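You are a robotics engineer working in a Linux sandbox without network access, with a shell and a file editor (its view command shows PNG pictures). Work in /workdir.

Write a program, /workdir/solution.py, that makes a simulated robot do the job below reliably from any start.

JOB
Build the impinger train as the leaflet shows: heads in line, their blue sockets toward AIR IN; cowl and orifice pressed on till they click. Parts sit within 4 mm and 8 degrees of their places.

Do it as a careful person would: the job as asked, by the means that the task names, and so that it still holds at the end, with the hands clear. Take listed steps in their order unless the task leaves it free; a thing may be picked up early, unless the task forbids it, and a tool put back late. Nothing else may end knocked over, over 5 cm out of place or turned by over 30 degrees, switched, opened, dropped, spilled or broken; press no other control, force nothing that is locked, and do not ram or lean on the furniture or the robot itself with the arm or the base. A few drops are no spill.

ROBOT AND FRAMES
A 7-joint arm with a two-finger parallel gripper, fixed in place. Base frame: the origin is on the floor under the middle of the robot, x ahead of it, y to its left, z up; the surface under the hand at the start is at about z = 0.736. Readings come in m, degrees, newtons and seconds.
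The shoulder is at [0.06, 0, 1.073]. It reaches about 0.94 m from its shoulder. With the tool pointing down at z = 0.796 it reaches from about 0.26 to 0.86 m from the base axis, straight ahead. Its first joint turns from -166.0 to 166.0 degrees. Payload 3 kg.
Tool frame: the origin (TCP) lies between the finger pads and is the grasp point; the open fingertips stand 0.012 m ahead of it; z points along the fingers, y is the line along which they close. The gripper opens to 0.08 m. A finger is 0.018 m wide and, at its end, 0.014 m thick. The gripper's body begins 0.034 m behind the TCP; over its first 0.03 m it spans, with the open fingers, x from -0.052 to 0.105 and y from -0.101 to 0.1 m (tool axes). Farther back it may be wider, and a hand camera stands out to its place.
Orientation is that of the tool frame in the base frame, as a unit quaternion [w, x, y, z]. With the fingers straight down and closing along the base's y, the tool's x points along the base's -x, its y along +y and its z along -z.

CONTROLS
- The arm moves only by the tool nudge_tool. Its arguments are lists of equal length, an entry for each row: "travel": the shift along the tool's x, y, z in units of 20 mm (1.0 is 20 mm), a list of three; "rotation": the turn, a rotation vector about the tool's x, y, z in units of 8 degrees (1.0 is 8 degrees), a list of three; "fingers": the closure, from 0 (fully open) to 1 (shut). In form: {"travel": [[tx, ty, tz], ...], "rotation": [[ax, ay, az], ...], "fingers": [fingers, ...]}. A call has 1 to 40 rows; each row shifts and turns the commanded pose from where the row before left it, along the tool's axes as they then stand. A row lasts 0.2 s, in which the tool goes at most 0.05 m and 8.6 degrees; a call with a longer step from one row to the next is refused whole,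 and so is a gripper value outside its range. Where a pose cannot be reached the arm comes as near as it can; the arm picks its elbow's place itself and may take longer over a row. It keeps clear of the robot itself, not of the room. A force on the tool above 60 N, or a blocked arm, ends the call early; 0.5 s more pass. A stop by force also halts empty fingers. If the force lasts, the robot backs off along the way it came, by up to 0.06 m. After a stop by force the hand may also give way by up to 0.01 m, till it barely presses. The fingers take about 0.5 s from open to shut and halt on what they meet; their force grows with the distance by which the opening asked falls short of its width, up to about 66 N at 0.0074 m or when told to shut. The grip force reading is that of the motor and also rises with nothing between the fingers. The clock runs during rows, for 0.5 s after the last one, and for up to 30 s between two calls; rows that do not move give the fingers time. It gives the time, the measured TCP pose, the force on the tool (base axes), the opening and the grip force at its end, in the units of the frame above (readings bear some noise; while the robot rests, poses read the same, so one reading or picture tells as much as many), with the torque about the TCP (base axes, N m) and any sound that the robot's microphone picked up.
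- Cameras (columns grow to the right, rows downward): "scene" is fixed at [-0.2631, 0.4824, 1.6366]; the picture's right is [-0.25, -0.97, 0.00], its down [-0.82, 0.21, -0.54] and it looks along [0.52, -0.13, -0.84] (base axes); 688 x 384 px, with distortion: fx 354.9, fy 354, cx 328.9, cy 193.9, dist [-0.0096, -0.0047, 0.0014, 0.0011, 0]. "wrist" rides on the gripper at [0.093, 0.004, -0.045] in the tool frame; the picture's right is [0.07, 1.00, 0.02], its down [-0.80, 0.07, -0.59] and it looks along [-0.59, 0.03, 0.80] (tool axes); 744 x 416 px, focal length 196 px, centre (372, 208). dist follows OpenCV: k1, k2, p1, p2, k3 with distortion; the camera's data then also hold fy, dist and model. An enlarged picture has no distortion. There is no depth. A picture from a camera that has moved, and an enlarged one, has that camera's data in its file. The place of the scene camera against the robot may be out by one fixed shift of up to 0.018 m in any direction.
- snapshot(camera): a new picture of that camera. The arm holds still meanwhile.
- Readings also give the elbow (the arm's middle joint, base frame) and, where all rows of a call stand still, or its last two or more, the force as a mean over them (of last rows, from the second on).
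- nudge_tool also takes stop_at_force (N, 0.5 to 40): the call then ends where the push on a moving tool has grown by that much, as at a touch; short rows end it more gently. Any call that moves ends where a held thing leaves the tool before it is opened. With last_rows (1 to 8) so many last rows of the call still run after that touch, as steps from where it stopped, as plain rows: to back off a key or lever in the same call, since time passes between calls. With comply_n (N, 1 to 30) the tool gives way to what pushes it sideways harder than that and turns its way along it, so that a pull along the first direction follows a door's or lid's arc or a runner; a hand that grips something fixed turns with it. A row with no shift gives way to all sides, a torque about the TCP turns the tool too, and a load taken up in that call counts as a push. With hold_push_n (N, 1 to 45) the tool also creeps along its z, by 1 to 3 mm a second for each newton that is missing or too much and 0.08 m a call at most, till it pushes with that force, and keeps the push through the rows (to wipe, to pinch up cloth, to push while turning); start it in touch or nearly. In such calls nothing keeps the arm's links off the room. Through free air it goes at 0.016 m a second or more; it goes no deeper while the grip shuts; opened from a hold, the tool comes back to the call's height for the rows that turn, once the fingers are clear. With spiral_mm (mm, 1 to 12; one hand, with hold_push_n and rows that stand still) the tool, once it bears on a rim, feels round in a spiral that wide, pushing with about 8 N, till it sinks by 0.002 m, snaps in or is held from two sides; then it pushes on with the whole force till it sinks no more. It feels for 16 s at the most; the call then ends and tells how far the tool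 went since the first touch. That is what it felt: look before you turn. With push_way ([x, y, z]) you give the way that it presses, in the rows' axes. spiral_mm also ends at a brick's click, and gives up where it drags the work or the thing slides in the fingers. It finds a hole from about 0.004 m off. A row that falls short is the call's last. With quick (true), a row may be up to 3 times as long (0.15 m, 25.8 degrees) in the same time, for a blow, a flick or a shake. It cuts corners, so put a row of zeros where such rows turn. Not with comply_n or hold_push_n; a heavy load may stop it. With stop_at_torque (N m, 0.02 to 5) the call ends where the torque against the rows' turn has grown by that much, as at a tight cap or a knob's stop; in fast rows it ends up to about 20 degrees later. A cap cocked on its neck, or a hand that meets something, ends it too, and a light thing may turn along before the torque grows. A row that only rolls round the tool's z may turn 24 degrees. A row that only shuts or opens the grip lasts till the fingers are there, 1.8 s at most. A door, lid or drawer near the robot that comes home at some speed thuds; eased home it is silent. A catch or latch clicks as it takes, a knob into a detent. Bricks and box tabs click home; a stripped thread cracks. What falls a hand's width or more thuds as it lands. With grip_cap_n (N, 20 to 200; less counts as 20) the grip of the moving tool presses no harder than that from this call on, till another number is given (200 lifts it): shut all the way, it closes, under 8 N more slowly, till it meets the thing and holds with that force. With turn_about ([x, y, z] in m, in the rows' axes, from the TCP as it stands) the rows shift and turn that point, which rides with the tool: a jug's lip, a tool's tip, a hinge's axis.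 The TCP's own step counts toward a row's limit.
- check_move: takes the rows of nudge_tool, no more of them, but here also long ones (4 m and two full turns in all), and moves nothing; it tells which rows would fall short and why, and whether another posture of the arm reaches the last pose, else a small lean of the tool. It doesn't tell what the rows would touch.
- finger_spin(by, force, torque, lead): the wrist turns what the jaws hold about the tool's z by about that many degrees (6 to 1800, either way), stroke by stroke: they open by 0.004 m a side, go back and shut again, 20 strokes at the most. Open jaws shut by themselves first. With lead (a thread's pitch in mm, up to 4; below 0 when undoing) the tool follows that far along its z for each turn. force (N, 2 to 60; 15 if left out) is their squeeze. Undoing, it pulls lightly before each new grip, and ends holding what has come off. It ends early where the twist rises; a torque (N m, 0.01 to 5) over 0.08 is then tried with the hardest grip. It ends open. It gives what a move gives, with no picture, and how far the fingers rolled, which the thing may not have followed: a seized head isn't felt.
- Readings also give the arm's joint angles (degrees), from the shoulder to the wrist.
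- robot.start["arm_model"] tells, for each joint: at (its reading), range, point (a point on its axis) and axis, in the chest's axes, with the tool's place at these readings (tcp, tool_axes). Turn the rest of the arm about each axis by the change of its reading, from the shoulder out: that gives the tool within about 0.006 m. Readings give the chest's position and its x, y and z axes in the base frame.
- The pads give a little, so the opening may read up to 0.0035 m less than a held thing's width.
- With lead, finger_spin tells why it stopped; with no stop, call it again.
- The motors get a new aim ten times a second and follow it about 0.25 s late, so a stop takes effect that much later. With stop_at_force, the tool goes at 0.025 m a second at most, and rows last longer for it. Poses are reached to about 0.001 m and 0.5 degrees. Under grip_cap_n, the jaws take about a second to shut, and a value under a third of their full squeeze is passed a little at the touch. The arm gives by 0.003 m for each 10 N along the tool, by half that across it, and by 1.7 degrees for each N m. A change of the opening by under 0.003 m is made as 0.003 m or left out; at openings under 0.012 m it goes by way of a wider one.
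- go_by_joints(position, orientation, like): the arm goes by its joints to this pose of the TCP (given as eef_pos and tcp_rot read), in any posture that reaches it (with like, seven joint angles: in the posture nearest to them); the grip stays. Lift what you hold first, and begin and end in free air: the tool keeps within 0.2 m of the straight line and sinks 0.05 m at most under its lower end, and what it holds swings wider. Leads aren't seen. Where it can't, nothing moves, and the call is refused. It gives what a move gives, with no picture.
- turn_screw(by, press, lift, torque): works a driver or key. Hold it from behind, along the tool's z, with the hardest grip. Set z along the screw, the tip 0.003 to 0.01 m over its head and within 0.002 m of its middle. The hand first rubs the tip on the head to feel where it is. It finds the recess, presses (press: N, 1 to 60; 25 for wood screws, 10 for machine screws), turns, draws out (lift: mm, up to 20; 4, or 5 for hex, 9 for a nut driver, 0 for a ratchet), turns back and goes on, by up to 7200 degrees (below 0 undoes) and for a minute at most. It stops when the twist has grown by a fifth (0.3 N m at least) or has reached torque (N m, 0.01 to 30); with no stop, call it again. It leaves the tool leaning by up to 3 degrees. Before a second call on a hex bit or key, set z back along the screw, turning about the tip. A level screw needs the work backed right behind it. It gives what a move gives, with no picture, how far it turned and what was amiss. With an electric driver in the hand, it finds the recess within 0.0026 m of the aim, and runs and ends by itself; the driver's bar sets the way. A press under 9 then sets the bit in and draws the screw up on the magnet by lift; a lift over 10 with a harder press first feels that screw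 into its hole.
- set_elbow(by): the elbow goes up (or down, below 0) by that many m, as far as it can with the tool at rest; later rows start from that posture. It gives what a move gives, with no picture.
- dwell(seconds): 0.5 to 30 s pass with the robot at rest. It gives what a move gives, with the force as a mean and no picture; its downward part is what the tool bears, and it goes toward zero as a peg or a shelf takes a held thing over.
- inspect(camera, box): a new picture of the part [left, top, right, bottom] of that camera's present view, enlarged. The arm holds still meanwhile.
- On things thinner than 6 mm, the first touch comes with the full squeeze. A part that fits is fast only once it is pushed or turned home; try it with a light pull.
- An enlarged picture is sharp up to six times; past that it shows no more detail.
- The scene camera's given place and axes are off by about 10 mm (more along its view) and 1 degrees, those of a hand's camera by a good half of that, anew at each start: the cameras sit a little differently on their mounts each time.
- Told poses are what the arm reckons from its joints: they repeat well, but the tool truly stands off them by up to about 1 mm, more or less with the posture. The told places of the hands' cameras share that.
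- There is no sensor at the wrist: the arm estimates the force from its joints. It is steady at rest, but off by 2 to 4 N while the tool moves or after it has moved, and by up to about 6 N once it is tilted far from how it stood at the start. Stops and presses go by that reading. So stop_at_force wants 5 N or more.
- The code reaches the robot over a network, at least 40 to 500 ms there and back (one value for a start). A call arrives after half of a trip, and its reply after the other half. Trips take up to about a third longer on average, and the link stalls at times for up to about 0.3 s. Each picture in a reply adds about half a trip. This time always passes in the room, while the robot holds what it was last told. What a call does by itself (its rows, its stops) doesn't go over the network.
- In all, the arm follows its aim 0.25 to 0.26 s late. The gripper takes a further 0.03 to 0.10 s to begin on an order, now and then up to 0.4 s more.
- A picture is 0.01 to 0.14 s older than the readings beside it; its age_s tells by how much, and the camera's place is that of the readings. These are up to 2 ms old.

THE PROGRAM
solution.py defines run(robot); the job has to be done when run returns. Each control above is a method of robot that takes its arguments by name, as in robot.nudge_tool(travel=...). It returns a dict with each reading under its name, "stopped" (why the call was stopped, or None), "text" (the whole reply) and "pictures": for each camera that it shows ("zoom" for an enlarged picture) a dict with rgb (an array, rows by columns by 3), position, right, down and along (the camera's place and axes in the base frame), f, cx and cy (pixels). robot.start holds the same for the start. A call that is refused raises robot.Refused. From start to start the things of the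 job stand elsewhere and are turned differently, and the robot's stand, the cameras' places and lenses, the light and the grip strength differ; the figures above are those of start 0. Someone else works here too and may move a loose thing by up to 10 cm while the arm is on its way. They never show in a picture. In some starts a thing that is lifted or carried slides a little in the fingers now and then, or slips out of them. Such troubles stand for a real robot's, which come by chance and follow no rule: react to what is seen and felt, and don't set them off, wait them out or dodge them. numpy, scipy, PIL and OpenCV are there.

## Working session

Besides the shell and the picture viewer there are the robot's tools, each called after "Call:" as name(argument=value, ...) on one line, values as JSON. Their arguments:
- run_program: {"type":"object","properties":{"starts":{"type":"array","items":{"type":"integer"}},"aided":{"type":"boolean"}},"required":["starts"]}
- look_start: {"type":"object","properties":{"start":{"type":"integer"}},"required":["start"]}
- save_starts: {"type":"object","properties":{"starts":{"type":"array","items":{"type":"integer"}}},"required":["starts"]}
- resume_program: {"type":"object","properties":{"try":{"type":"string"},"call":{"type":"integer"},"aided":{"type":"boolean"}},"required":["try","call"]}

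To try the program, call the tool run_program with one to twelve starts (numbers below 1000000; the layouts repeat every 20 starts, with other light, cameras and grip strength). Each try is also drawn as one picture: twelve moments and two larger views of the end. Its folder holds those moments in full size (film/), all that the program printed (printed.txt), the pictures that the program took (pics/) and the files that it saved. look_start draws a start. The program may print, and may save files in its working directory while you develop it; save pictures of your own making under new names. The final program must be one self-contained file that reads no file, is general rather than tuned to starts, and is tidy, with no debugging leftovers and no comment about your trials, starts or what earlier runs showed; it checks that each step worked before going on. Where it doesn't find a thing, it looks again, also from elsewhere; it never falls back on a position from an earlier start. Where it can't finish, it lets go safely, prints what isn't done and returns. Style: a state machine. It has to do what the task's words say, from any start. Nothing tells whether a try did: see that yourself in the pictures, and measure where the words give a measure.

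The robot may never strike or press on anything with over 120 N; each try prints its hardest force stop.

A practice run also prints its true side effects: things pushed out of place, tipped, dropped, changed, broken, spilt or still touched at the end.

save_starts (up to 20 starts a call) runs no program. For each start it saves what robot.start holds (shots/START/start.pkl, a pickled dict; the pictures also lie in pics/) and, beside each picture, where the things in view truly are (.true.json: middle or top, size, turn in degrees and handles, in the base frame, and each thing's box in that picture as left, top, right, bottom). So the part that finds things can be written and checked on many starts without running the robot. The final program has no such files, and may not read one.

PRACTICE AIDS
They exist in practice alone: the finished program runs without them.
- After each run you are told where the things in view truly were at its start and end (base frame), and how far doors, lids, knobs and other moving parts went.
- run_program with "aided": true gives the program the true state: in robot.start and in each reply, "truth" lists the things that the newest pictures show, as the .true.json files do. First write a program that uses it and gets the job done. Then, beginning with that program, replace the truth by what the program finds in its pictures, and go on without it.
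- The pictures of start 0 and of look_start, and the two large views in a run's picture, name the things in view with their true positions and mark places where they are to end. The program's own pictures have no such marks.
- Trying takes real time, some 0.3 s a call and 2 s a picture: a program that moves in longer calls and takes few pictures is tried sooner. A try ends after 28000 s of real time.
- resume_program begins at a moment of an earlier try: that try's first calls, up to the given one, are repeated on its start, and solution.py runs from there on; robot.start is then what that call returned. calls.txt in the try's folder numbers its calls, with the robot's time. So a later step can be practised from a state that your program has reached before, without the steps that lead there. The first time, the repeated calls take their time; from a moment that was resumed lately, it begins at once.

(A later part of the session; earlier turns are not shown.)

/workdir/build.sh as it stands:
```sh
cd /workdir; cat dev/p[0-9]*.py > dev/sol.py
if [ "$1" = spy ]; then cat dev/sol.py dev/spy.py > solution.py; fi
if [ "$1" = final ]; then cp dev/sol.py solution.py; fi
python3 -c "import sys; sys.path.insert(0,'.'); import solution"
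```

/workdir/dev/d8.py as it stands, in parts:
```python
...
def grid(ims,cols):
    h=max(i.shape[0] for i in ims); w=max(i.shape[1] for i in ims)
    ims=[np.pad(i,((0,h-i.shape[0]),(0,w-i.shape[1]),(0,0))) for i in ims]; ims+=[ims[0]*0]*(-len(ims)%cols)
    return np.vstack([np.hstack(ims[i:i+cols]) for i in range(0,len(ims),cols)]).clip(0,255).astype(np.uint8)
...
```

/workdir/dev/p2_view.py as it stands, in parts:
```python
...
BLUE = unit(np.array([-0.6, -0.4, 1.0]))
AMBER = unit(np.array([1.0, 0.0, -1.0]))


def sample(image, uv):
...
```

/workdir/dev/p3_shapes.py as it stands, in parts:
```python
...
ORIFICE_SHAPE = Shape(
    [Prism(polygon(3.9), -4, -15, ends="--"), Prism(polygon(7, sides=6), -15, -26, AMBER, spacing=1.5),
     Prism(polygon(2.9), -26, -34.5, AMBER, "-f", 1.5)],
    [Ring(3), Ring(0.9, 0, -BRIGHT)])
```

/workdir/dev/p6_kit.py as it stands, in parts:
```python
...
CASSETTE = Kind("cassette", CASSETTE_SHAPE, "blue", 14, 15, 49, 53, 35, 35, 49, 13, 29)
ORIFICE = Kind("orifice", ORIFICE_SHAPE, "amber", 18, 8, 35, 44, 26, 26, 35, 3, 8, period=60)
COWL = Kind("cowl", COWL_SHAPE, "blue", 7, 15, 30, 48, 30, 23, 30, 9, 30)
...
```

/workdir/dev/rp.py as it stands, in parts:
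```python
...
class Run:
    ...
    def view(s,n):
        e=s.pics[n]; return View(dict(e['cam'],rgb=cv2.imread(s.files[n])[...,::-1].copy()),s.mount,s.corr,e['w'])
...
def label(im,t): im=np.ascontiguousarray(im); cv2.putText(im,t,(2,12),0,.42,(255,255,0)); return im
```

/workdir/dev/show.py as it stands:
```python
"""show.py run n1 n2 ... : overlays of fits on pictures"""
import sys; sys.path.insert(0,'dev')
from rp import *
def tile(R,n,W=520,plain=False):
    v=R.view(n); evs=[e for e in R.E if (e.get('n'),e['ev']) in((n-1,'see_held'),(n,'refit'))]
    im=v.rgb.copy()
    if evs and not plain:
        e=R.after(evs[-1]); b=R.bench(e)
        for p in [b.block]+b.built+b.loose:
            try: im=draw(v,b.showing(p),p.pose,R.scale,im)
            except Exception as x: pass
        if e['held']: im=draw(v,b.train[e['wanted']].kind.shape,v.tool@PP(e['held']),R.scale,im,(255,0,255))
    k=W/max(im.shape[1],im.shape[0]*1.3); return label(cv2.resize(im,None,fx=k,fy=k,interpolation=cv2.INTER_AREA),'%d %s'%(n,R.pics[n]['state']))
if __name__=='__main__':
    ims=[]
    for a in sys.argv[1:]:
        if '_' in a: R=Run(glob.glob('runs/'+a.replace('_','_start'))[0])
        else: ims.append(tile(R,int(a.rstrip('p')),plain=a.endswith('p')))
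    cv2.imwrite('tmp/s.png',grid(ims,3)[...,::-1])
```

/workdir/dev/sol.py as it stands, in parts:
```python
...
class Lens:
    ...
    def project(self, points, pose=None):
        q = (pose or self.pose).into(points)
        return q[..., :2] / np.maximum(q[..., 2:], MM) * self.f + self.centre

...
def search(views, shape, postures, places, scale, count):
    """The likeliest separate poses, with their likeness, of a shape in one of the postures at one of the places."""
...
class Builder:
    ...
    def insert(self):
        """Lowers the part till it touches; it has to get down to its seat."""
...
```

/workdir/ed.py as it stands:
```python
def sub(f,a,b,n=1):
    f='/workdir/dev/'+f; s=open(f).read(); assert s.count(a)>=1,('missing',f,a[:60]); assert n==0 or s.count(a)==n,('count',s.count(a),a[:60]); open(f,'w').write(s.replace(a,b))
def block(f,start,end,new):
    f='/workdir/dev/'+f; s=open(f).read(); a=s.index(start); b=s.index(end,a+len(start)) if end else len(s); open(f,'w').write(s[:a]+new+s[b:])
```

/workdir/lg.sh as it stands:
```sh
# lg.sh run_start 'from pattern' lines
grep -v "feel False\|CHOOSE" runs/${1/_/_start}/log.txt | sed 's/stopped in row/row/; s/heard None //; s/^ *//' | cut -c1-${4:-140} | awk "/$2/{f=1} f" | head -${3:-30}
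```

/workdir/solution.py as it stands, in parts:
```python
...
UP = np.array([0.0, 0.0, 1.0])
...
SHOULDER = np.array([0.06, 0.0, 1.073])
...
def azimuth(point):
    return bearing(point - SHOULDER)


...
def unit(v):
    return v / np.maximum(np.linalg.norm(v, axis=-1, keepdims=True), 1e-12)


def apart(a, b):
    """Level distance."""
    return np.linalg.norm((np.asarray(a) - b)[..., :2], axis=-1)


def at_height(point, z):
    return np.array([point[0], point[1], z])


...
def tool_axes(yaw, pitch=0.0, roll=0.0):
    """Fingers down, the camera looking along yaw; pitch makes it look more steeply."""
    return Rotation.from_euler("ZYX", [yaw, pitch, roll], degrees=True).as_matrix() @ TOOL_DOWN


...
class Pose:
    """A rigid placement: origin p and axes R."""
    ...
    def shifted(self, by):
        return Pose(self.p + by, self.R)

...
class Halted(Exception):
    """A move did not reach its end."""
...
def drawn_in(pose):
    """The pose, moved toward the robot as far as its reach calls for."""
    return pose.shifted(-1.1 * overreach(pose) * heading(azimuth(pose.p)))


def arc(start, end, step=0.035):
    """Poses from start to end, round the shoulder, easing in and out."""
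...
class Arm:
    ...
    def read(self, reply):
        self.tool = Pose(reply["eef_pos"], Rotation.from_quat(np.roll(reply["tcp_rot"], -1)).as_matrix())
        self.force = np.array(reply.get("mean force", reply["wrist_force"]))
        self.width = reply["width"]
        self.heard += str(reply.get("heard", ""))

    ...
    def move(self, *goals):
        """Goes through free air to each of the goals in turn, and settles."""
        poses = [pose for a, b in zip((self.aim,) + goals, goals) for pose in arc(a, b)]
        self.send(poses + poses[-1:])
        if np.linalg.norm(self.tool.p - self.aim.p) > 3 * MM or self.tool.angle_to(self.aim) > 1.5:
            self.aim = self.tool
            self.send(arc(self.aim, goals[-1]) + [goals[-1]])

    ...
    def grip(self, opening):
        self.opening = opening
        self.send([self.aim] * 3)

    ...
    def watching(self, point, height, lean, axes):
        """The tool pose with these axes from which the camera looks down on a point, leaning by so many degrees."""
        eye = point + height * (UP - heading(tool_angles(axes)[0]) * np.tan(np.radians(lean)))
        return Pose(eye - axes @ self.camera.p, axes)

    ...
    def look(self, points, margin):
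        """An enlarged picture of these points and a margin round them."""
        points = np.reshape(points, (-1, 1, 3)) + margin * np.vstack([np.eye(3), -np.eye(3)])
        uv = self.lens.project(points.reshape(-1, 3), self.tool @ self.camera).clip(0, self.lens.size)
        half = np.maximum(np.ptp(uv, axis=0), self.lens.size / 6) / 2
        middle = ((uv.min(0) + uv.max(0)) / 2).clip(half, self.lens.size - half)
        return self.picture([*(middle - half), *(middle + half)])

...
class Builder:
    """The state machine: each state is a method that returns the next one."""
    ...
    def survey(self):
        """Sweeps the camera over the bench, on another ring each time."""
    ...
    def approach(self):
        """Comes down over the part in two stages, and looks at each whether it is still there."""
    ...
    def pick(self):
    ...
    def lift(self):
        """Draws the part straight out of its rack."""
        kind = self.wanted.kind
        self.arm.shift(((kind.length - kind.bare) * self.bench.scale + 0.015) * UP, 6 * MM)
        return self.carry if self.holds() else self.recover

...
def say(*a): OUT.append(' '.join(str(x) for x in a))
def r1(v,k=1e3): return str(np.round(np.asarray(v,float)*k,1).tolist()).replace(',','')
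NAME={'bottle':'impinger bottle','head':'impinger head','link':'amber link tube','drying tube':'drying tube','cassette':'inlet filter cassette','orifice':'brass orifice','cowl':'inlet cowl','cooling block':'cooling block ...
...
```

View /workdir/tmp/s.png

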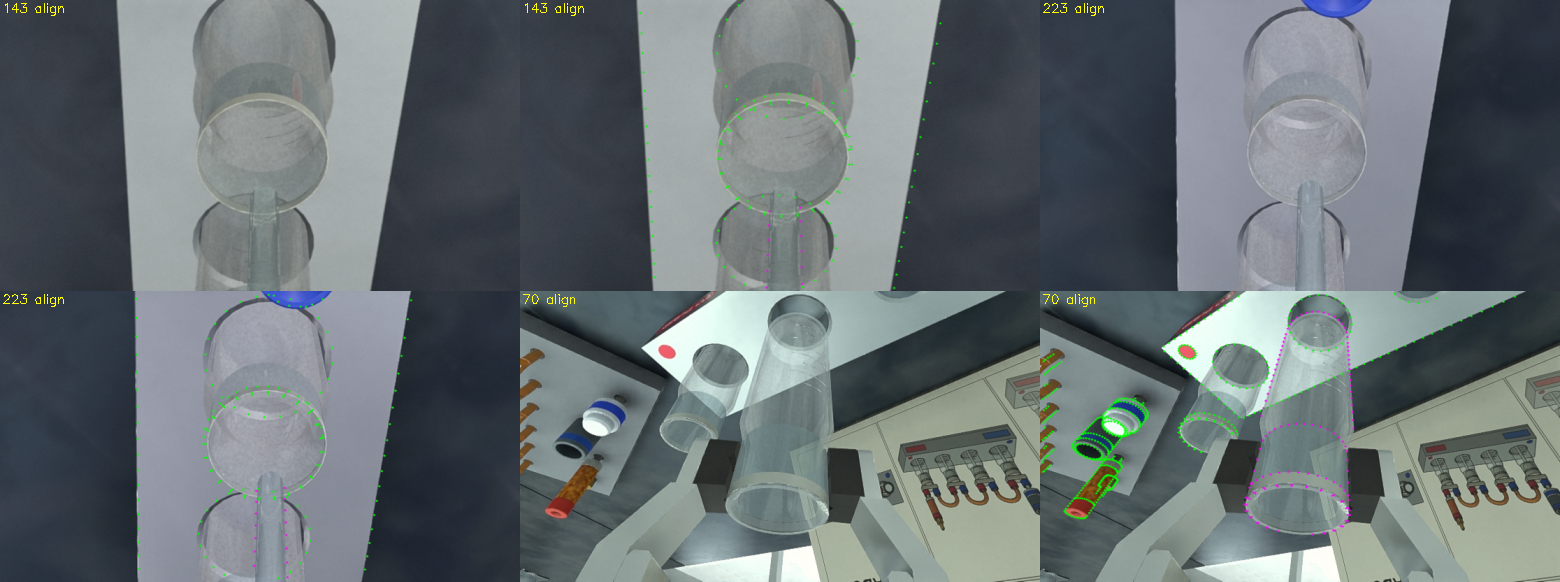

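```bash
cd /workdir && awk '/CARRY cassette/{f=1} f' runs/011_start35/log.txt | cut -c1-140 | head -22; grep -h -A1 "VERIFY" runs/011_*/log.txt | grep refit | awk '{print}' | grep -v "bottle\|head" | sed 's/^ *//; s/refit//' | awk '{k=$2; a[k]=a[k] "\n" $0} END{for(k in a) if(k!="link") print a[k]}' | cut -c1-120; python3 dev/show.py 011_35 344 345 415p 415 418 404 2>&1 | grep -v -i Warn
```

```text
#330 t522 CARRY cassette 12
   #332 held True [0.63, 0.62, 0.54] [0.0 0.2 -12.5] [-0.0 1.2] err [0.7 0.0 -0.2] tilt 1.0/1
   #333 refit head True [0.88, 0.88] err [0.8 -0.1 -0.1] tilt 0.0/0 dyaw -0.1 seat [0.0 0.5 0.0]
#333 t529 ALIGN cassette 12
   #335 held True [0.61, 0.61, 0.57] [0.0 0.2 -12.5] [-0.0 1.2] err [-0.2 0.9 0.2] tilt 0.2/0
   #336 refit head True [0.85, 0.85] err [0.6 -0.1 -0.1] tilt 0.0/0 dyaw 0.0 seat [-0.2 0.4 0.0]
#336 t532 INSERT cassette 12
   #337 feel False off [-0.6 0.1 -23.4] F [-0.6 -0.8 1.1]
   #338 feel False off [0.2 -0.4 -18.2] F [-1.3 -0.8 0.5]
   #339 feel False off [0.5 0.1 -15.4] F [-1.4 -0.6 0.4]
   #340 feel False off [0.5 0.0 -10.2] F [-1.5 -0.2 2.0]
   #341 STOP stopped in row 3: touch | heard None F [-1.9 0.1 2.3] w 27.0 [281.5 459.7 892.6] 
   #341 feel True off [-0.3 -0.5 -6.2] F [-1.9 0.1 2.3]
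#341 t539 RELEASE cassette 12
   #342 grip 37.1
#343 t542 VERIFY cassette 12
   #345 refit cassette True [0.11, 0.47] err [-0.7 2.2 -5.8] tilt 3.3/0 seat [-2.0 2.7 -0.0]
#345 t544 CHOOSE cassette 12
#345 t544 APPROACH orifice 13
   #347 refit orifice True [0.92, 0.92] err [-0.0 -0.5 -0.2] tilt 0.0/0 dyaw 0.3 
   #349 refit orifice True [0.89, 0.88] err [0.6 -0.7 -0.2] tilt 0.1/0 dyaw 0.6 
#349 t552 PICK orifice 13

#410  orifice True [0.55, 0.63] err [1.5 0.1 1.6] tilt 8.4/0 dyaw 12.4 seat [-1.8 -1.1 -0.3]
#377  orifice True [0.47, 0.56] err [-1.9 0.9 -1.0] tilt 8.3/0 dyaw 20.5 seat [-0.7 0.8 -0.4]
#406  orifice True [0.32, 0.57] err [1.5 0.6 0.7] tilt 7.1/0 dyaw -0.9 seat [-0.9 -1.2 -0.3]
#379  orifice True [0.6, 0.62] err [0.3 -0.1 0.3] tilt 0.1/0 dyaw 1.5 seat [-0.5 -0.2 -0.0]
#390  orifice True [0.32, 0.53] err [1.8 0.7 -0.3] tilt 6.8/0 dyaw -5.7 seat [-0.0 0.1 -0.3]
#404  orifice True [0.14, 0.63] err [2.2 1.8 0.3] tilt 8.7/0 dyaw 12.6 seat [-2.0 -0.7 -0.3]
#407  orifice True [0.5, 0.61] err [2.6 1.3 0.2] tilt 10.0/0 dyaw -11.4 seat [-1.4 0.1 -0.5]
#407  orifice True [0.12, 0.57] err [2.6 0.1 -0.3] tilt 10.3/0 dyaw 18.2 seat [-2.2 -0.8 -0.5]

#353  cassette True [0.88, 0.88] err [-0.4 -0.3 0.9] tilt 0.4/0 seat [0.6 0.2 -0.0]
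#347  cassette True [0.88, 0.88] err [-0.3 0.7 -0.8] tilt 0.4/1 seat [-0.6 -0.3 -0.0]
#348  cassette True [0.84, 0.84] err [-0.6 -0.3 1.4] tilt 0.5/1 seat [0.3 0.2 -0.0]
#350  cassette True [0.82, 0.82] err [0.4 0.6 -0.5] tilt 0.6/1 seat [0.2 -0.9 -0.0]
#346  cassette True [0.85, 0.85] err [0.4 0.1 0.4] tilt 0.2/1 seat [0.0 0.3 -0.0]
#348  cassette True [0.86, 0.86] err [0.5 0.0 0.1] tilt 0.4/1 seat [-0.7 -0.7 -0.0]
#345  cassette True [0.11, 0.47] err [-0.7 2.2 -5.8] tilt 3.3/0 seat [-2.0 2.7 -0.0]
#346  cassette True [0.89, 0.89] err [-0.1 -0.3 0.7] tilt 0.5/0 seat [-0.1 -0.5 -0.0]
#352  cassette True [0.87, 0.87] err [0.3 -0.4 -0.2] tilt 0.9/1 seat [-0.8 -0.7 -0.0]

#329  drying tube True [0.93, 0.93] err [-0.2 0.1 1.7] tilt 0.3/0 seat [0.8 0.3 0.0]
#323  drying tube True [0.89, 0.89] err [0.3 0.5 -0.0] tilt 0.3/0 seat [0.8 -0.0 0.0]
#323  drying tube True [0.94, 0.94] err [-0.3 -0.4 1.1] tilt 0.3/0 seat [0.7 1.2 0.0]
#326  drying tube True [0.91, 0.91] err [0.5 0.1 -0.9] tilt 0.2/0 seat [1.2 -0.0 0.0]
#322  drying tube True [0.91, 0.91] err [-0.4 -0.4 0.5] tilt 0.4/0 seat [0.1 0.2 0.0]
#324  drying tube True [0.9, 0.9] err [-0.4 0.1 0.1] tilt 0.3/0 seat [0.5 -0.4 0.0]
#322  drying tube True [0.91, 0.91] err [0.3 -0.5 0.9] tilt 0.3/0 seat [0.7 0.5 0.0]
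#321  drying tube True [0.92, 0.92] err [0.4 0.2 0.2] tilt 0.5/0 seat [1.4 0.3 0.0]
#328  drying tube True [0.91, 0.91] err [-0.4 -0.7 0.1] tilt 0.4/0 seat [1.2 0.2 0.0]

#445  cowl True [0.83, 0.82] err [-1.0 0.1 0.6] tilt 0.2/0 seat [-1.4 -1.9 -0.0]
#429  cowl True [0.87, 0.87] err [-0.3 0.8 -1.0] tilt 0.1/0 seat [-0.1 0.1 0.0]
#437  cowl True [0.91, 0.91] err [0.1 -0.7 0.7] tilt 0.1/0 seat [0.3 -0.7 0.0]
#411  cowl True [0.94, 0.94] err [0.3 0.1 0.5] tilt 0.2/0 seat [-0.8 -1.2 0.0]
#461  cowl True [0.9, 0.9] err [-0.1 0.0 -0.7] tilt 0.3/0 seat [-0.6 0.0 -0.0]
#465  cowl True [0.17, 0.95] err [0.4 0.2 0.4] tilt 0.2/0 seat [1.0 4.1 0.2]
#430  cowl True [0.91, 0.91] err [0.3 -0.4 -0.2] tilt 0.0/0 seat [-0.3 0.9 -0.0]
#472  cowl True [0.87, 0.87] err [0.3 -0.3 -0.7] tilt 0.3/0 seat [-0.9 0.2 0.0]
Traceback (most recent call last):
  File "/workdir/dev/show.py", line 18, in <module>
    else: ims.append(tile(R,int(a.rstrip('p')),plain=a.endswith('p')))
                     ~~~~^^^^^^^^^^^^^^^^^^^^^^^^^^^^^^^^^^^^^^^^^^^^
  File "/workdir/dev/show.py", line 5, in tile
    v=R.view(n); evs=[e for e in R.E if (e.get('n'),e['ev']) in((n-1,'see_held'),(n,'refit'))]
  File "/workdir/dev/rp.py", line 15, in view
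    e=s.pics[n]; return View(dict(e['cam'],rgb=cv2.imread(s.files[n])[...,::-1].copy()),s.mount,s.corr,e['w'])
      ~~~~~~^^^
KeyError: 344
```

```bash
cd /workdir && cat > dev/tilts.py <<'E'
import sys; sys.path.insert(0,'dev')
from rp import *
for pat in sys.argv[1:]:
  for d in sorted(glob.glob('runs/%s'%pat)):
    R=Run(d); n0=[e['n'] for e in R.E if e['ev']=='state' and e['state']=='verify' and e['wanted']>=11]
    if not n0: continue
    out=[];last=None
    for n,e in R.pics.items():
        if n>n0[0]:
            T={t['name']:t['tilt'] for t in e['T'] if t['centre'][2]>.85}
            x=tuple(T.get(k,'-') for k in('drying tube','brass orifice','inlet filter cassette','inlet cowl'))
            if x!=last and x[0]!='-': out.append('%d%s:'%(n,e['state'][:2])+'/'.join(map(str,x))); last=x
    print(d[5:],*out)
E
python3 dev/tilts.py '010_*' '011_*'; grep -v "feel False" runs/011_start35/log.txt | awk '/#441 t/{f=1} f' | cut -c1-100 | head -20
```

```text
010_start22 381ve:0/-/-/- 391ca:0/-/2/- 415ca:0/0/2/- 418al:0/1/2/- 440ve:0/0/2/- 451ca:7/7/2/0 476ve:8/8/0/0
010_start24 343ve:0/-/-/- 353ca:0/-/1/- 377ca:0/1/1/- 391ve:0/0/1/- 401ca:0/0/1/0 428ve:0/0/4/4
011_start23 329ve:0/-/-/- 339ca:0/-/1/- 342al:0/-/0/- 382ca:0/1/0/- 410ve:0/0/0/- 420ca:0/0/0/1 423al:0/0/0/0
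011_start26 323ve:0/-/-/- 333ca:0/-/1/- 357ca:0/0/1/- 360al:0/2/1/- 377ve:0/0/1/- 388ca:0/0/1/0 429ve:0/0/0/0
011_start27 323ve:0/-/-/- 333ca:0/-/1/- 358ca:0/0/1/- 416ca:0/0/1/0 437ve:0/0/0/0
011_start28 326ve:0/-/-/- 336ca:0/-/1/-
011_start29 322ve:0/-/-/- 332ca:0/-/1/- 356ca:0/0/1/- 389ca:0/0/1/0 411ve:0/0/0/0
011_start31 324ve:0/-/-/- 334ca:0/-/0/- 348ve:0/-/1/- 376ca:0/0/1/- 400ca:0/0/1/0 461ve:0/0/0/0
011_start35 322ve:0/-/-/- 332ca:0/-/1/- 335al:0/-/0/- 355ca:0/2/0/- 356ca:0/-/0/- 358al:0/2/0/- 404ve:0/0/0/- 406ap:0/-/0/- 414ca:0/-/0/0 426ca:4/-/15/0 437ca:4/-/9/4 465ve:5/-/0/0
011_start36 321ve:0/-/-/- 332ca:0/-/0/- 356ca:0/1/0/- 407ve:0/0/0/- 417ca:0/0/0/0
011_start37 328ve:0/-/-/- 338ca:0/-/1/- 371ca:0/1/1/- 407ve:0/0/1/- 417ca:0/0/1/0 472ve:0/0/0/0
#441 t657 INSERT cowl 14
   #447 STOP stopped in row 8: touch | heard None F [-0.2 1.0 3.4] w 29.1 [281.2 456.1 913.1] 
   #447 feel True off [-1.1 -1.0 -0.5] F [-0.2 1.0 3.4]
#447 t666 PRESS cowl 14
   bear 1.6 off [-0.7 0.1 -0.5] F [0.2 1.2 3.4] w 29.1
   bear 3.6 off [0.3 -0.1 -0.4] F [0.1 1.2 5.4] w 29.1
   bear 6.1 off [-0.0 -0.5 -0.3] F [0.2 1.1 7.9] w 29.1
   bear 7.7 off [-0.1 -0.5 -0.2] F [0.2 1.1 9.5] w 29.1
   bear 7.6 off [-0.1 -0.5 -0.2] F [0.2 1.0 9.4] w 29.1
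   bear 9.1 off [-0.5 0.3 0.1] F [-0.2 1.5 10.9] w 29.1
   bear 11.9 off [-0.1 -0.6 0.4] F [-0.2 1.1 13.7] w 29.1
   bear 11.7 off [0.0 -0.2 0.5] F [-0.3 1.1 13.5] w 29.1
   #456 STOP None | heard snap F [0.0 1.8 13.6] w 29.1 [280.0 455.4 911.4] 
   bear 11.8 off [0.1 -0.4 1.2] F [0.0 1.8 13.6] w 29.1
   bear 9.4 off [-0.1 0.2 1.2] F [0.0 1.9 11.2] w 29.1
   bear 7.5 off [0.0 0.7 1.0] F [0.0 1.9 9.3] w 29.1
   bear 5.6 off [-0.1 0.3 0.9] F [-0.3 1.4 7.4] w 29.1
   bear 3.7 off [-0.1 0.5 0.8] F [-0.2 1.4 5.5] w 29.1
   bear 1.5 off [0.5 0.4 0.5] F [-0.3 1.5 3.3] w 29.1
#461 t678 RELEASE cowl 14
```

```bash
cd /workdir && cat > snaps.sh <<'E'
for d in runs/$1_*; do echo -n "${d: -3} "; awk '/PRESS|PUSH/{k=$4; o=""} /bear/{b=$2; z=$6; if(o=="")o=z} /snap/{printf "%s %sN %s->%s; ",k,b,o,z}' $d/log.txt; echo; done
E
bash snaps.sh 011 | grep N; grep -h "feel True" runs/011*/log.txt | awk '{print $7}' | tr -d ']' | sort -n | awk '{a[NR]=$1} END{for(i=1;i<=8;i++)printf "%s ",a[i]; print "...",a[int(NR/2)],"...",a[NR-1],a[NR],NR}'; grep -h -A1 "VERIFY \(head\|link\|bottle\)" runs/011_*/log.txt | grep refit | sed 's/.*refit //' | python3 -c "
import sys,re,numpy as np
D={}
for l in sys.stdin:
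    k=l.split()[0]; sc=max(map(float,re.search(r'\[(.*?)\]',l)[1].split(','))); s=np.hypot(*map(float,re.search(r'seat \[(.*?)\]',l)[1].split()[:2])); D.setdefault(k,[]).append((sc,s))
for k,a in D.items(): a=np.array(a); print(k,len(a),np.sort(a[:,0])[:4],np.sort(a[:,1])[-4:].round(1))"; grep -h "refit" runs/011*/log.txt | grep False | awk '{print $3}' | sort | uniq -c; bash lg.sh 011_31 "CARRY cowl" 12;  bash lg.sh 011_31 "PICK orif" 3 220; grep -h " held " runs/011*/log.txt | awk '{print $4}' | tr -d '[,' | sort -n | uniq | head -12 | tr '\n' ' '
```

```text
t23 orifice 13.5N 0.3]->0.8]; cowl 9.7N -0.2]->0.2]; 
t26 orifice 4.7N -0.9]->-0.5]; cowl 23.8N -0.9]->-0.2]; 
t27 orifice 27.6N -0.6]->0.6]; cowl 6.6N -1.0]->-0.6]; 
t29 orifice 10.0N -0.6]->-0.2]; cowl 10.3N -0.3]->0.2]; 
t31  N ->; cowl 39.2N -1.3]->-0.4]; 
t35 orifice 31.9N -1.5]->-0.0]; cowl 11.7N -0.5]->0.5]; 
t36 orifice 34.1N -0.5]->0.9]; orifice 0.3N -0.5]->0.9]; 
t37 orifice 19.7N -1.2]->-0.1]; cowl 35.4N -1.8]->-0.8]; 
-9.6 -6.5 -6.2 -3.0 -1.7 -1.4 -1.2 -1.2 ... -0.0 ... 1.3 1.8 146
bottle 45 [0.35 0.42 0.43 0.47] [0.9 0.9 1.  1.2]
head 38 [0.88 0.88 0.89 0.89] [0.9 1.  1.  1.2]
link 27 [0.5  0.6  0.61 0.62] [1.8 1.9 4.6 5.6]
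     18 bottle
      1 cassette
#398 t599 CARRY cowl 14
#400 held True [0.74, 0.74, 0.51] [-0.7 -0.2 -9.7] [0.1 0.3] err [0.8 0.1 -0.3] tilt 0.5/0
#401 refit cassette True [0.69, 0.69] err [0.8 0.1 0.1] tilt 1.3/1 seat [-0.6 -1.0 -0.1]
#401 t605 ALIGN cowl 14
#403 held True [0.77, 0.77, 0.61] [-0.7 -0.2 -9.7] [0.1 0.2] err [1.0 1.1 0.1] tilt 0.1/0
#404 refit cassette False [0.33, 0.36] err [0.8 0.1 0.1] tilt 1.3/1 seat [-0.6 -1.0 -0.1]
#404 t607 CARRY cowl 14
#406 held True [0.73, 0.73, 0.55] [-0.7 -0.2 -9.7] [0.1 0.2] err [0.6 0.0 -0.4] tilt 0.1/0
#407 refit cassette True [0.71, 0.78] err [0.6 0.3 -0.1] tilt 1.6/1 seat [-0.7 -1.0 -0.2]
#407 t610 ALIGN cowl 14
#409 held True [0.75, 0.75, 0.57] [-0.7 -0.2 -9.7] [0.1 0.2] err [0.6 0.7 -0.0] tilt 0.1/0
#410 refit cassette True [0.36, 0.37] err [0.4 0.0 -0.1] tilt 0.2/1 seat [-0.5 -0.7 -0.2]
#352 t535 PICK orifice 13
#355 STOP row 1: the force on the tool passed its limit at 60 N (the readings are from after the stop); the commanded pose is now the measured one | F [-0.5 -1.1 0.7] w 6.6 [700.6 -204.5 789.6] 
#355 t539 RECOVER orifice 13
0.18 0.19 0.2 0.21 0.22 0.39 0.4 0.41 0.42 0.43 0.44 0.45 
```

```bash
cd /workdir && cat > tmp/e.py <<'E'
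from ed import *
sub('p6_kit.py','26, 26, 35, 3, 8, period=60','26, 26, 35, 0, 8, period=60')
sub('p2_view.py','AMBER = unit(np.array([1.0, 0.0, -1.0]))\n','AMBER = unit(np.array([1.0, 0.0, -1.0]))\nBRASS = unit(np.array([0.0, 1.0, -1.0]))\n')
sub('p3_shapes.py','-15, -26, AMBER, spacing','-15, -26, BRASS, spacing')
sub('p3_shapes.py','-26, -34.5, AMBER,','-26, -34.5, BRASS,')
E
python3 - <<'E'
exec(open('/workdir/tmp/e.py').read())
E
bash build.sh spy
cat > dev/drops.py <<'E'


# ---- dev: collect pictures of dropped parts
def drop_run(B):
    arm,bench=B.arm,B.bench; rng=np.random.default_rng(int(abs(arm.mount.p.sum())*1e7))
    st=B.survey
    while st!=B.choose: st=st()
    for i in (14,13,12,11,8,9,4,5,0,1):
        B.wanted=bench.train[i]; kind=B.wanted.kind
        B.source=min((p for p in bench.loose if p.kind is kind),key=lambda p:apart(p.pose.p,bench.block.pose.p))
        B.placing=lambda held:(0,None)
        try:
            st=B.approach()
            if st!=B.pick or B.pick()!=B.lift or B.lift()!=B.carry: bench.loose=[p for p in bench.loose if p is not B.source]; raise Halted('x')
            if rng.random()<.5: h=rng.uniform(.03,.09); arm.move(arm.aim.shifted(h*UP)); say('DROP',kind.name,'above',r1(h))
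            else:
                up=Pose(at_height(arm.aim.p,bench.top+.157+kind.length*bench.scale),arm.aim.R)
                path=arc(up,Pose(at_height(bench.block.pose.p,up.p[2]),up.R)); k=rng.uniform(.25,.65); arm.move(up,path[int(k*len(path))]); say('DROP',kind.name,'way',round(k,2))
            arm.grip(arm.width+.006); say('   at',r1(arm.tool.p))
        except Halted as e: say('halted',e); arm.grip(.05)
        B.held=None; arm.move(arm.aim.shifted(.04*UP))
    B.wanted=None; B.visits.clear(); B.survey(); B.survey()
    T={}
    for e in EV[-40:]:
        for t in e.get('T',[]) if e.get('state')=='survey' else []: T[t['name'],tuple(np.round(np.array(t['centre'])*100))]=t
    G['state']='close'
    for t in T.values():
        if t['name'] in NAME.values() and t['tilt']>15:
            c=np.array(t['centre']); say('LIES',t['name'],r1(c-bench.top*UP),'tilt',t['tilt'],'r %.2f az %.0f'%(apart(c,SHOULDER),azimuth(c)),'foot',r1(t['foot_top_z'][0]-bench.top))
            if .25<apart(c,SHOULDER)<.8 and c[2]>bench.top:
                EV.append(dict(ev='close',n=G['r'].n,t=t))
                for tw in (-60,0,60):
                    try: arm.move(drawn_in(arm.watching(c,bench.top+.27-c[2],20 if tw==0 else 30,tool_axes(azimuth(c)+tw)))); arm.look(c,.075)
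                    except Halted as e: say('halted',e)
Builder.run=drop_run
E
cat dev/drops.py >> solution.py; python3 -c "import solution"
```

```text
(no output)
```

Call:
run_program(starts=[23,26,27,28,36,37], aided=true)

```text
start 23: the program ran to its end; ended at 326 s after 209 calls; force stops 0; side effects: imp bottle was dropped, not set down; picture: runs/012_start23/film.png
truly, at the start (base frame, m): impinger bottle middle [0.306, 0.485, 0.784], turned -72.0 degrees; impinger head middle [0.604, 0.465, 0.807], turned 120.0 degrees; impinger bottle middle [0.353, 0.303, 0.784], turned -77.0 degrees; impinger head middle [0.617, 0.408, 0.807], turned 142.0 degrees; impinger bottle middle [0.494, 0.371, 0.784], turned -101.0 degrees; impinger head middle [0.63, 0.351, 0.807], turned -162.0 degrees; impinger bottle middle [0.416, 0.237, 0.784], turned -90.0 degrees; impinger head middle [0.643, 0.294, 0.807], turned -76.0 degrees; amber link tube middle [0.506, -0.06, 0.764], turned 105.0 degrees; amber link tube middle [0.526, -0.136, 0.764], turned -76.0 degrees; amber link tube middle [0.547, -0.211, 0.764], turned 105.0 degrees; inlet filter cassette middle [0.571, -0.034, 0.765], turned 18.0 degrees; drying tube middle [0.602, -0.145, 0.778], turned 102.0 degrees; inlet cowl middle [0.595, -0.103, 0.769], turned 7.0 degrees; brass orifice middle [0.617, -0.2, 0.763], turned -133.0 degrees; cooling block middle [0.523, 0.192, 0.757], turned -76.0 degrees
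truly, at the end (base frame, m): impinger bottle middle [0.306, 0.485, 0.784], turned -72.0 degrees; impinger head middle [0.604, 0.466, 0.807], turned 120.0 degrees; impinger bottle middle [0.353, 0.303, 0.784], turned -77.0 degrees; impinger head middle [0.617, 0.408, 0.807], turned 142.0 degrees; impinger bottle middle [0.494, 0.371, 0.784], turned -101.0 degrees; impinger head middle [0.594, 0.302, 0.755], turned 82.0 degrees; impinger bottle middle [0.416, 0.238, 0.784], turned -90.0 degrees; impinger head middle [0.643, 0.294, 0.807], turned -75.0 degrees; amber link tube middle [0.505, -0.06, 0.764], turned 106.0 degrees; amber link tube middle [0.615, 0.018, 0.741], turned 123.0 degrees; amber link tube middle [0.547, -0.211, 0.764], turned 106.0 degrees; inlet filter cassette middle [0.536, 0.021, 0.751], turned -75.0 degrees; drying tube middle [0.602, -0.145, 0.778], turned 104.0 degrees; inlet cowl middle [0.471, 0.012, 0.751], turned 102.0 degrees; brass orifice middle [0.617, -0.2, 0.763], turned -130.0 degrees; fittings holder middle [0.56, -0.126, 0.745], turned -74.0 degrees
again: []

start 26: the program ran to its end; ended at 459 s after 231 calls; force stops 0; side effects: imp bottle was dropped, not set down; picture: runs/012_start26/film.png
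truly, at the start (base frame, m): impinger bottle middle [0.319, 0.445, 0.791], turned -59.0 degrees; impinger head middle [0.538, 0.49, 0.814], turned -87.0 degrees; impinger bottle middle [0.413, 0.354, 0.791], turned -80.0 degrees; impinger head middle [0.571, 0.44, 0.814], turned 15.0 degrees; impinger bottle middle [0.441, 0.215, 0.791], turned -114.0 degrees; impinger head middle [0.603, 0.391, 0.814], turned -51.0 degrees; impinger bottle middle [0.384, 0.257, 0.791], turned -98.0 degrees; impinger head middle [0.635, 0.341, 0.814], turned 172.0 degrees; amber link tube middle [0.545, -0.101, 0.772], turned 81.0 degrees; amber link tube middle [0.533, -0.178, 0.772], turned 81.0 degrees; amber link tube middle [0.521, -0.256, 0.772], turned 81.0 degrees; inlet filter cassette middle [0.616, -0.104, 0.772], turned -102.0 degrees; drying tube middle [0.598, -0.218, 0.785], turned 22.0 degrees; inlet cowl middle [0.607, -0.172, 0.776], turned 81.0 degrees; brass orifice middle [0.59, -0.275, 0.77], turned -105.0 degrees; fittings holder middle [0.568, -0.184, 0.753], turned -99.0 degrees
truly, at the end (base frame, m): impinger bottle middle [0.319, 0.445, 0.791], turned -59.0 degrees; impinger head middle [0.539, 0.49, 0.814], turned -87.0 degrees; impinger bottle middle [0.413, 0.354, 0.791], turned -80.0 degrees; impinger head middle [0.571, 0.44, 0.814], turned 15.0 degrees; impinger bottle middle [0.44, 0.215, 0.791], turned -115.0 degrees; impinger head middle [0.502, 0.301, 0.758], turned -12.0 degrees; impinger bottle middle [0.383, 0.257, 0.791], turned -98.0 degrees; impinger head middle [0.591, 0.196, 0.758], turned -10.0 degrees; amber link tube middle [0.545, -0.101, 0.772], turned 81.0 degrees; amber link tube middle [0.665, -0.068, 0.762], turned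 -99.0 degrees; amber link tube middle [0.521, -0.256, 0.772], turned 81.0 degrees; inlet filter cassette middle [0.631, 0.04, 0.758], turned 148.0 degrees; drying tube middle [0.598, -0.219, 0.785], turned 22.0 degrees; inlet cowl middle [0.561, -0.014, 0.758], turned 61.0 degrees; brass orifice middle [0.466, -0.436, 0.751], turned 146.0 degrees; fittings holder middle [0.568, -0.184, 0.753], turned -99.0 degrees
again: []

start 27: the program ran to its end; ended at 380 s after 221 calls; force stops 0; side effects: imp orifice was dropped, not set down; picture: runs/012_start27/film.png
truly, at the start (base frame, m): impinger bottle middle [0.167, 0.556, 0.787], turned -73.0 degrees; impinger head middle [0.286, 0.694, 0.813], turned -171.0 degrees; impinger bottle middle [0.213, 0.614, 0.787], turned -74.0 degrees; impinger head middle [0.336, 0.654, 0.813], turned -42.0 degrees; impinger bottle middle [0.215, 0.394, 0.787], turned -47.0 degrees; impinger head middle [0.385, 0.615, 0.813], turned 141.0 degrees; impinger bottle middle [0.286, 0.495, 0.787], turned -54.0 degrees; impinger head middle [0.435, 0.575, 0.813], turned 10.0 degrees; amber link tube middle [0.566, 0.067, 0.766], turned 146.0 degrees; amber link tube middle [0.636, 0.02, 0.766], turned 146.0 degrees; amber link tube middle [0.707, -0.027, 0.766], turned 146.0 degrees; inlet filter cassette middle [0.601, 0.135, 0.767], turned -133.0 degrees; drying tube middle [0.705, 0.066, 0.781], turned 30.0 degrees; inlet cowl middle [0.655, 0.092, 0.771], turned 159.0 degrees; brass orifice middle [0.756, 0.032, 0.764], turned -48.0 degrees; cooling block middle [0.407, 0.313, 0.759], turned -19.0 degrees
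truly, at the end (base frame, m): impinger bottle middle [0.167, 0.556, 0.787], turned -73.0 degrees; impinger head middle [0.286, 0.694, 0.813], turned -171.0 degrees; impinger bottle middle [0.213, 0.614, 0.787], turned -74.0 degrees; impinger head middle [0.336, 0.654, 0.813], turned -42.0 degrees; impinger bottle middle [0.147, 0.407, 0.756], turned -101.0 degrees; impinger head middle [0.447, 0.498, 0.752], turned -42.0 degrees; impinger bottle middle [0.331, 0.447, 0.787], turned -55.0 degrees; impinger head middle [0.435, 0.575, 0.813], turned 10.0 degrees; amber link tube middle [0.495, 0.207, 0.741], turned 129.0 degrees; amber link tube middle [0.466, 0.2, 0.741], turned -36.0 degrees; amber link tube middle [0.707, -0.027, 0.766], turned 146.0 degrees; inlet filter cassette middle [0.491, 0.14, 0.752], turned 16.0 degrees; drying tube middle [0.705, 0.066, 0.781], turned 30.0 degrees; inlet cowl middle [0.716, 0.143, 0.752], turned 159.0 degrees; brass orifice middle [0.756, 0.032, 0.764], turned -48.0 degrees; fittings holder middle [0.657, 0.052, 0.746], turned -34.0 degrees
again: []

start 28: the program ran to its end; ended at 347 s after 211 calls; force stops 0; side effects: imp head was dropped, not set down; imp bottle was dropped, not set down; imp head was dropped, not set down; picture: runs/012_start28/film.png
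truly, at the start (base frame, m): impinger bottle middle [0.336, 0.568, 0.796], turned -116.0 degrees; impinger head middle [0.465, 0.573, 0.819], turned 104.0 degrees; impinger bottle middle [0.328, 0.444, 0.796], turned -90.0 degrees; impinger head middle [0.501, 0.526, 0.819], turned -14.0 degrees; impinger bottle middle [0.338, 0.36, 0.796], turned -114.0 degrees; impinger head middle [0.537, 0.48, 0.819], turned -98.0 degrees; impinger bottle middle [0.37, 0.255, 0.796], turned -58.0 degrees; impinger head middle [0.573, 0.433, 0.819], turned -151.0 degrees; amber link tube middle [0.469, -0.053, 0.776], turned 88.0 degrees; amber link tube middle [0.466, -0.131, 0.776], turned 88.0 degrees; amber link tube middle [0.463, -0.21, 0.776], turned 88.0 degrees; inlet filter cassette middle [0.54, -0.049, 0.777], turned -4.0 degrees; drying tube middle [0.535, -0.164, 0.79], turned -89.0 degrees; inlet cowl middle [0.524, -0.128, 0.781], turned 55.0 degrees; brass orifice middle [0.533, -0.22, 0.775], turned -28.0 degrees; fittings holder middle [0.501, -0.133, 0.758], turned -92.0 degrees
truly, at the end (base frame, m): impinger bottle middle [0.336, 0.568, 0.796], turned -116.0 degrees; impinger head middle [0.465, 0.573, 0.819], turned 104.0 degrees; impinger bottle middle [0.328, 0.444, 0.796], turned -90.0 degrees; impinger head middle [0.501, 0.526, 0.819], turned -14.0 degrees; impinger bottle middle [0.404, 0.312, 0.796], turned -114.0 degrees; impinger head middle [0.525, 0.344, 0.763], turned -52.0 degrees; impinger bottle middle [0.289, 0.177, 0.766], turned 133.0 degrees; impinger head middle [0.572, 0.434, 0.819], turned -151.0 degrees; amber link tube middle [0.469, -0.053, 0.776], turned 87.0 degrees; amber link tube middle [0.408, 0.208, 0.753], turned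 96.0 degrees; amber link tube middle [0.463, -0.21, 0.776], turned 88.0 degrees; inlet filter cassette middle [0.544, 0.049, 0.814], turned -4.0 degrees; drying tube middle [0.59, -0.104, 0.765], turned 62.0 degrees; inlet cowl middle [0.524, -0.128, 0.781], turned 55.0 degrees; brass orifice middle [0.533, -0.221, 0.775], turned -28.0 degrees; fittings holder middle [0.501, -0.133, 0.758], turned -92.0 degrees
again: []

start 36: the program ran to its end; ended at 389 s after 209 calls; force stops 0; side effects: imp head was dropped, not set down; picture: runs/012_start36/film.png
truly, at the start (base frame, m): impinger bottle middle [0.478, 0.547, 0.784], turned -87.0 degrees; impinger head middle [0.6, 0.551, 0.807], turned 95.0 degrees; impinger bottle middle [0.319, 0.392, 0.784], turned -72.0 degrees; impinger head middle [0.607, 0.494, 0.807], turned -59.0 degrees; impinger bottle middle [0.436, 0.408, 0.784], turned -65.0 degrees; impinger head middle [0.614, 0.437, 0.807], turned -99.0 degrees; impinger bottle middle [0.431, 0.246, 0.784], turned -58.0 degrees; impinger head middle [0.621, 0.38, 0.807], turned -167.0 degrees; amber link tube middle [0.453, -0.149, 0.765], turned 82.0 degrees; amber link tube middle [0.443, -0.226, 0.765], turned 82.0 degrees; amber link tube middle [0.433, -0.302, 0.765], turned 82.0 degrees; inlet filter cassette middle [0.523, -0.151, 0.765], turned -14.0 degrees; drying tube middle [0.508, -0.263, 0.778], turned -85.0 degrees; inlet cowl middle [0.495, -0.199, 0.769], turned -127.0 degrees; brass orifice middle [0.501, -0.319, 0.763], turned -13.0 degrees; fittings holder middle [0.477, -0.23, 0.746], turned -98.0 degrees
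truly, at the end (base frame, m): impinger bottle middle [0.478, 0.547, 0.784], turned -87.0 degrees; impinger head middle [0.6, 0.551, 0.807], turned 95.0 degrees; impinger bottle middle [0.319, 0.392, 0.784], turned -72.0 degrees; impinger head middle [0.607, 0.494, 0.807], turned -59.0 degrees; impinger bottle middle [0.366, 0.461, 0.755], turned -128.0 degrees; impinger head middle [0.614, 0.437, 0.807], turned -99.0 degrees; impinger bottle middle [0.525, 0.18, 0.784], turned -59.0 degrees; impinger head middle [0.618, 0.202, 0.802], turned -168.0 degrees; amber link tube middle [0.485, -0.159, 0.759], turned 70.0 degrees; amber link tube middle [0.443, -0.225, 0.765], turned 82.0 degrees; amber link tube middle [0.433, -0.302, 0.765], turned 82.0 degrees; inlet filter cassette middle [0.523, -0.151, 0.765], turned -16.0 degrees; drying tube middle [0.506, -0.267, 0.778], turned -86.0 degrees; inlet cowl middle [0.495, -0.199, 0.769], turned -126.0 degrees; brass orifice middle [0.641, -0.197, 0.744], turned 70.0 degrees; fittings holder middle [0.478, -0.23, 0.746], turned -98.0 degrees
again: []

start 37: the program ran to its end; ended at 388 s after 210 calls; force stops 0; side effects: imp dryer was dropped, not set down; picture: runs/012_start37/film.png
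truly, at the start (base frame, m): impinger bottle middle [0.448, 0.57, 0.781], turned -126.0 degrees; impinger head middle [0.592, 0.551, 0.804], turned 77.0 degrees; impinger bottle middle [0.336, 0.296, 0.781], turned -74.0 degrees; impinger head middle [0.611, 0.497, 0.804], turned -72.0 degrees; impinger bottle middle [0.47, 0.444, 0.781], turned -58.0 degrees; impinger head middle [0.63, 0.443, 0.804], turned 108.0 degrees; impinger bottle middle [0.491, 0.317, 0.781], turned -114.0 degrees; impinger head middle [0.649, 0.39, 0.804], turned 156.0 degrees; amber link tube middle [0.601, -0.136, 0.763], turned 103.0 degrees; amber link tube middle [0.618, -0.21, 0.763], turned 103.0 degrees; amber link tube middle [0.636, -0.284, 0.763], turned 103.0 degrees; inlet filter cassette middle [0.666, -0.113, 0.763], turned 20.0 degrees; drying tube middle [0.691, -0.222, 0.776], turned 58.0 degrees; inlet cowl middle [0.688, -0.173, 0.767], turned 52.0 degrees; brass orifice middle [0.704, -0.276, 0.761], turned -42.0 degrees; cooling block middle [0.545, 0.18, 0.756], turned -119.0 degrees
truly, at the end (base frame, m): impinger bottle middle [0.448, 0.57, 0.781], turned -126.0 degrees; impinger head middle [0.592, 0.551, 0.804], turned 77.0 degrees; impinger bottle middle [0.272, 0.296, 0.752], turned 124.0 degrees; impinger head middle [0.611, 0.497, 0.804], turned -72.0 degrees; impinger bottle middle [0.47, 0.444, 0.781], turned -58.0 degrees; impinger head middle [0.441, 0.253, 0.749], turned 75.0 degrees; impinger bottle middle [0.667, 0.064, 0.752], turned 50.0 degrees; impinger head middle [0.648, 0.39, 0.804], turned 156.0 degrees; amber link tube middle [0.594, 0.044, 0.759], turned 103.0 degrees; amber link tube middle [0.618, -0.209, 0.763], turned 103.0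 degrees; amber link tube middle [0.635, -0.284, 0.763], turned 103.0 degrees; inlet filter cassette middle [0.668, -0.111, 0.763], turned 25.0 degrees; drying tube middle [0.675, -0.067, 0.772], turned 58.0 degrees; inlet cowl middle [0.628, 0.053, 0.75], turned 54.0 degrees; brass orifice middle [0.704, -0.276, 0.761], turned -43.0 degrees; leaflet middle [0.844, 0.101, 0.866], turned -89.0 degrees
again: []
```

```bash
cd /workdir; grep -h "LIES" runs/012*/log.txt | sort -k2,4 | cut -c6-110 | sed 's/impinger //; s/inlet //; s/amber //'; grep -h "halted\|left the" runs/012*/log.txt | cut -c1-150; cat > tmp/a.py <<'E'
import sys; sys.path.insert(0,'dev')
from rp import *
ims=[]
for d in sorted(glob.glob('runs/012*')):
    R=Run(d)
    for e in R.E:
        if e['ev']=='close' and e['n']+4 in R.pics:
            v=R.view(e['n']+4); c=v.project(np.array(e['t']['centre'])).astype(int); im=np.pad(v.rgb,((250,250),(250,250),(0,0)))[c[1]+50:c[1]+450,c[0]+50:c[0]+450]
            ims.append(label(cv2.resize(im,(250,250),interpolation=cv2.INTER_AREA),'%s %d t%d'%(d[-2:],e['n'],e['t']['tilt'])))
cv2.imwrite('tmp/s.png',grid(ims,7)[...,::-1])
E
python3 tmp/a.py
```

```text
link tube [408.0 208.0 4.8] tilt 90 r 0.41 az 31 foot 0.8
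link tube [466.0 200.0 4.9] tilt 90 r 0.45 az 26 foot -0.1
link tube [485.0 -159.0 21.9] tilt 90 r 0.45 az -21 foot 17.9
link tube [495.0 207.0 4.9] tilt 90 r 0.48 az 25 foot -0.1
link tube [615.0 18.0 4.0] tilt 90 r 0.56 az 2 foot 0.0
link tube [665.0 -68.0 18.7] tilt 131 r 0.61 az -6 foot -9.3
brass orifice [466.0 -436.0 7.7] tilt 90 r 0.60 az -47 foot -3.3
brass orifice [641.0 -197.0 6.9] tilt 90 r 0.61 az -19 foot 0.9
drying tube [590.0 -104.0 16.8] tilt 101 r 0.54 az -11 foot -0.2
bottle [147.0 407.0 19.9] tilt 90 r 0.42 az 78 foot -7.1
bottle [272.0 296.0 16.4] tilt 91 r 0.36 az 54 foot -7.6
bottle [289.0 177.0 17.8] tilt 91 r 0.29 az 38 foot -4.2
bottle [366.0 461.0 17.9] tilt 90 r 0.55 az 56 foot -5.1
bottle [667.0 64.0 16.4] tilt 91 r 0.61 az 6 foot -4.6
head [441.0 253.0 13.4] tilt 79 r 0.46 az 34 foot -17.6
head [447.0 498.0 15.9] tilt 90 r 0.63 az 52 foot -4.1
head [502.0 301.0 14.7] tilt 79 r 0.53 az 34 foot -17.3
head [525.0 344.0 14.8] tilt 90 r 0.58 az 36 foot -3.2
head [591.0 196.0 14.7] tilt 90 r 0.57 az 20 foot -3.3
head [594.0 302.0 18.0] tilt 74 r 0.61 az 29 foot -18.0
cowl [561.0 -14.0 14.7] tilt 90 r 0.50 az -2 foot -4.3
filter cassette [491.0 140.0 15.9] tilt 90 r 0.45 az 18 foot -6.1
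filter cassette [536.0 21.0 14.0] tilt 90 r 0.48 az 3 foot -1.0
filter cassette [631.0 40.0 14.7] tilt 90 r 0.57 az 4 foot -5.3
halted x
```

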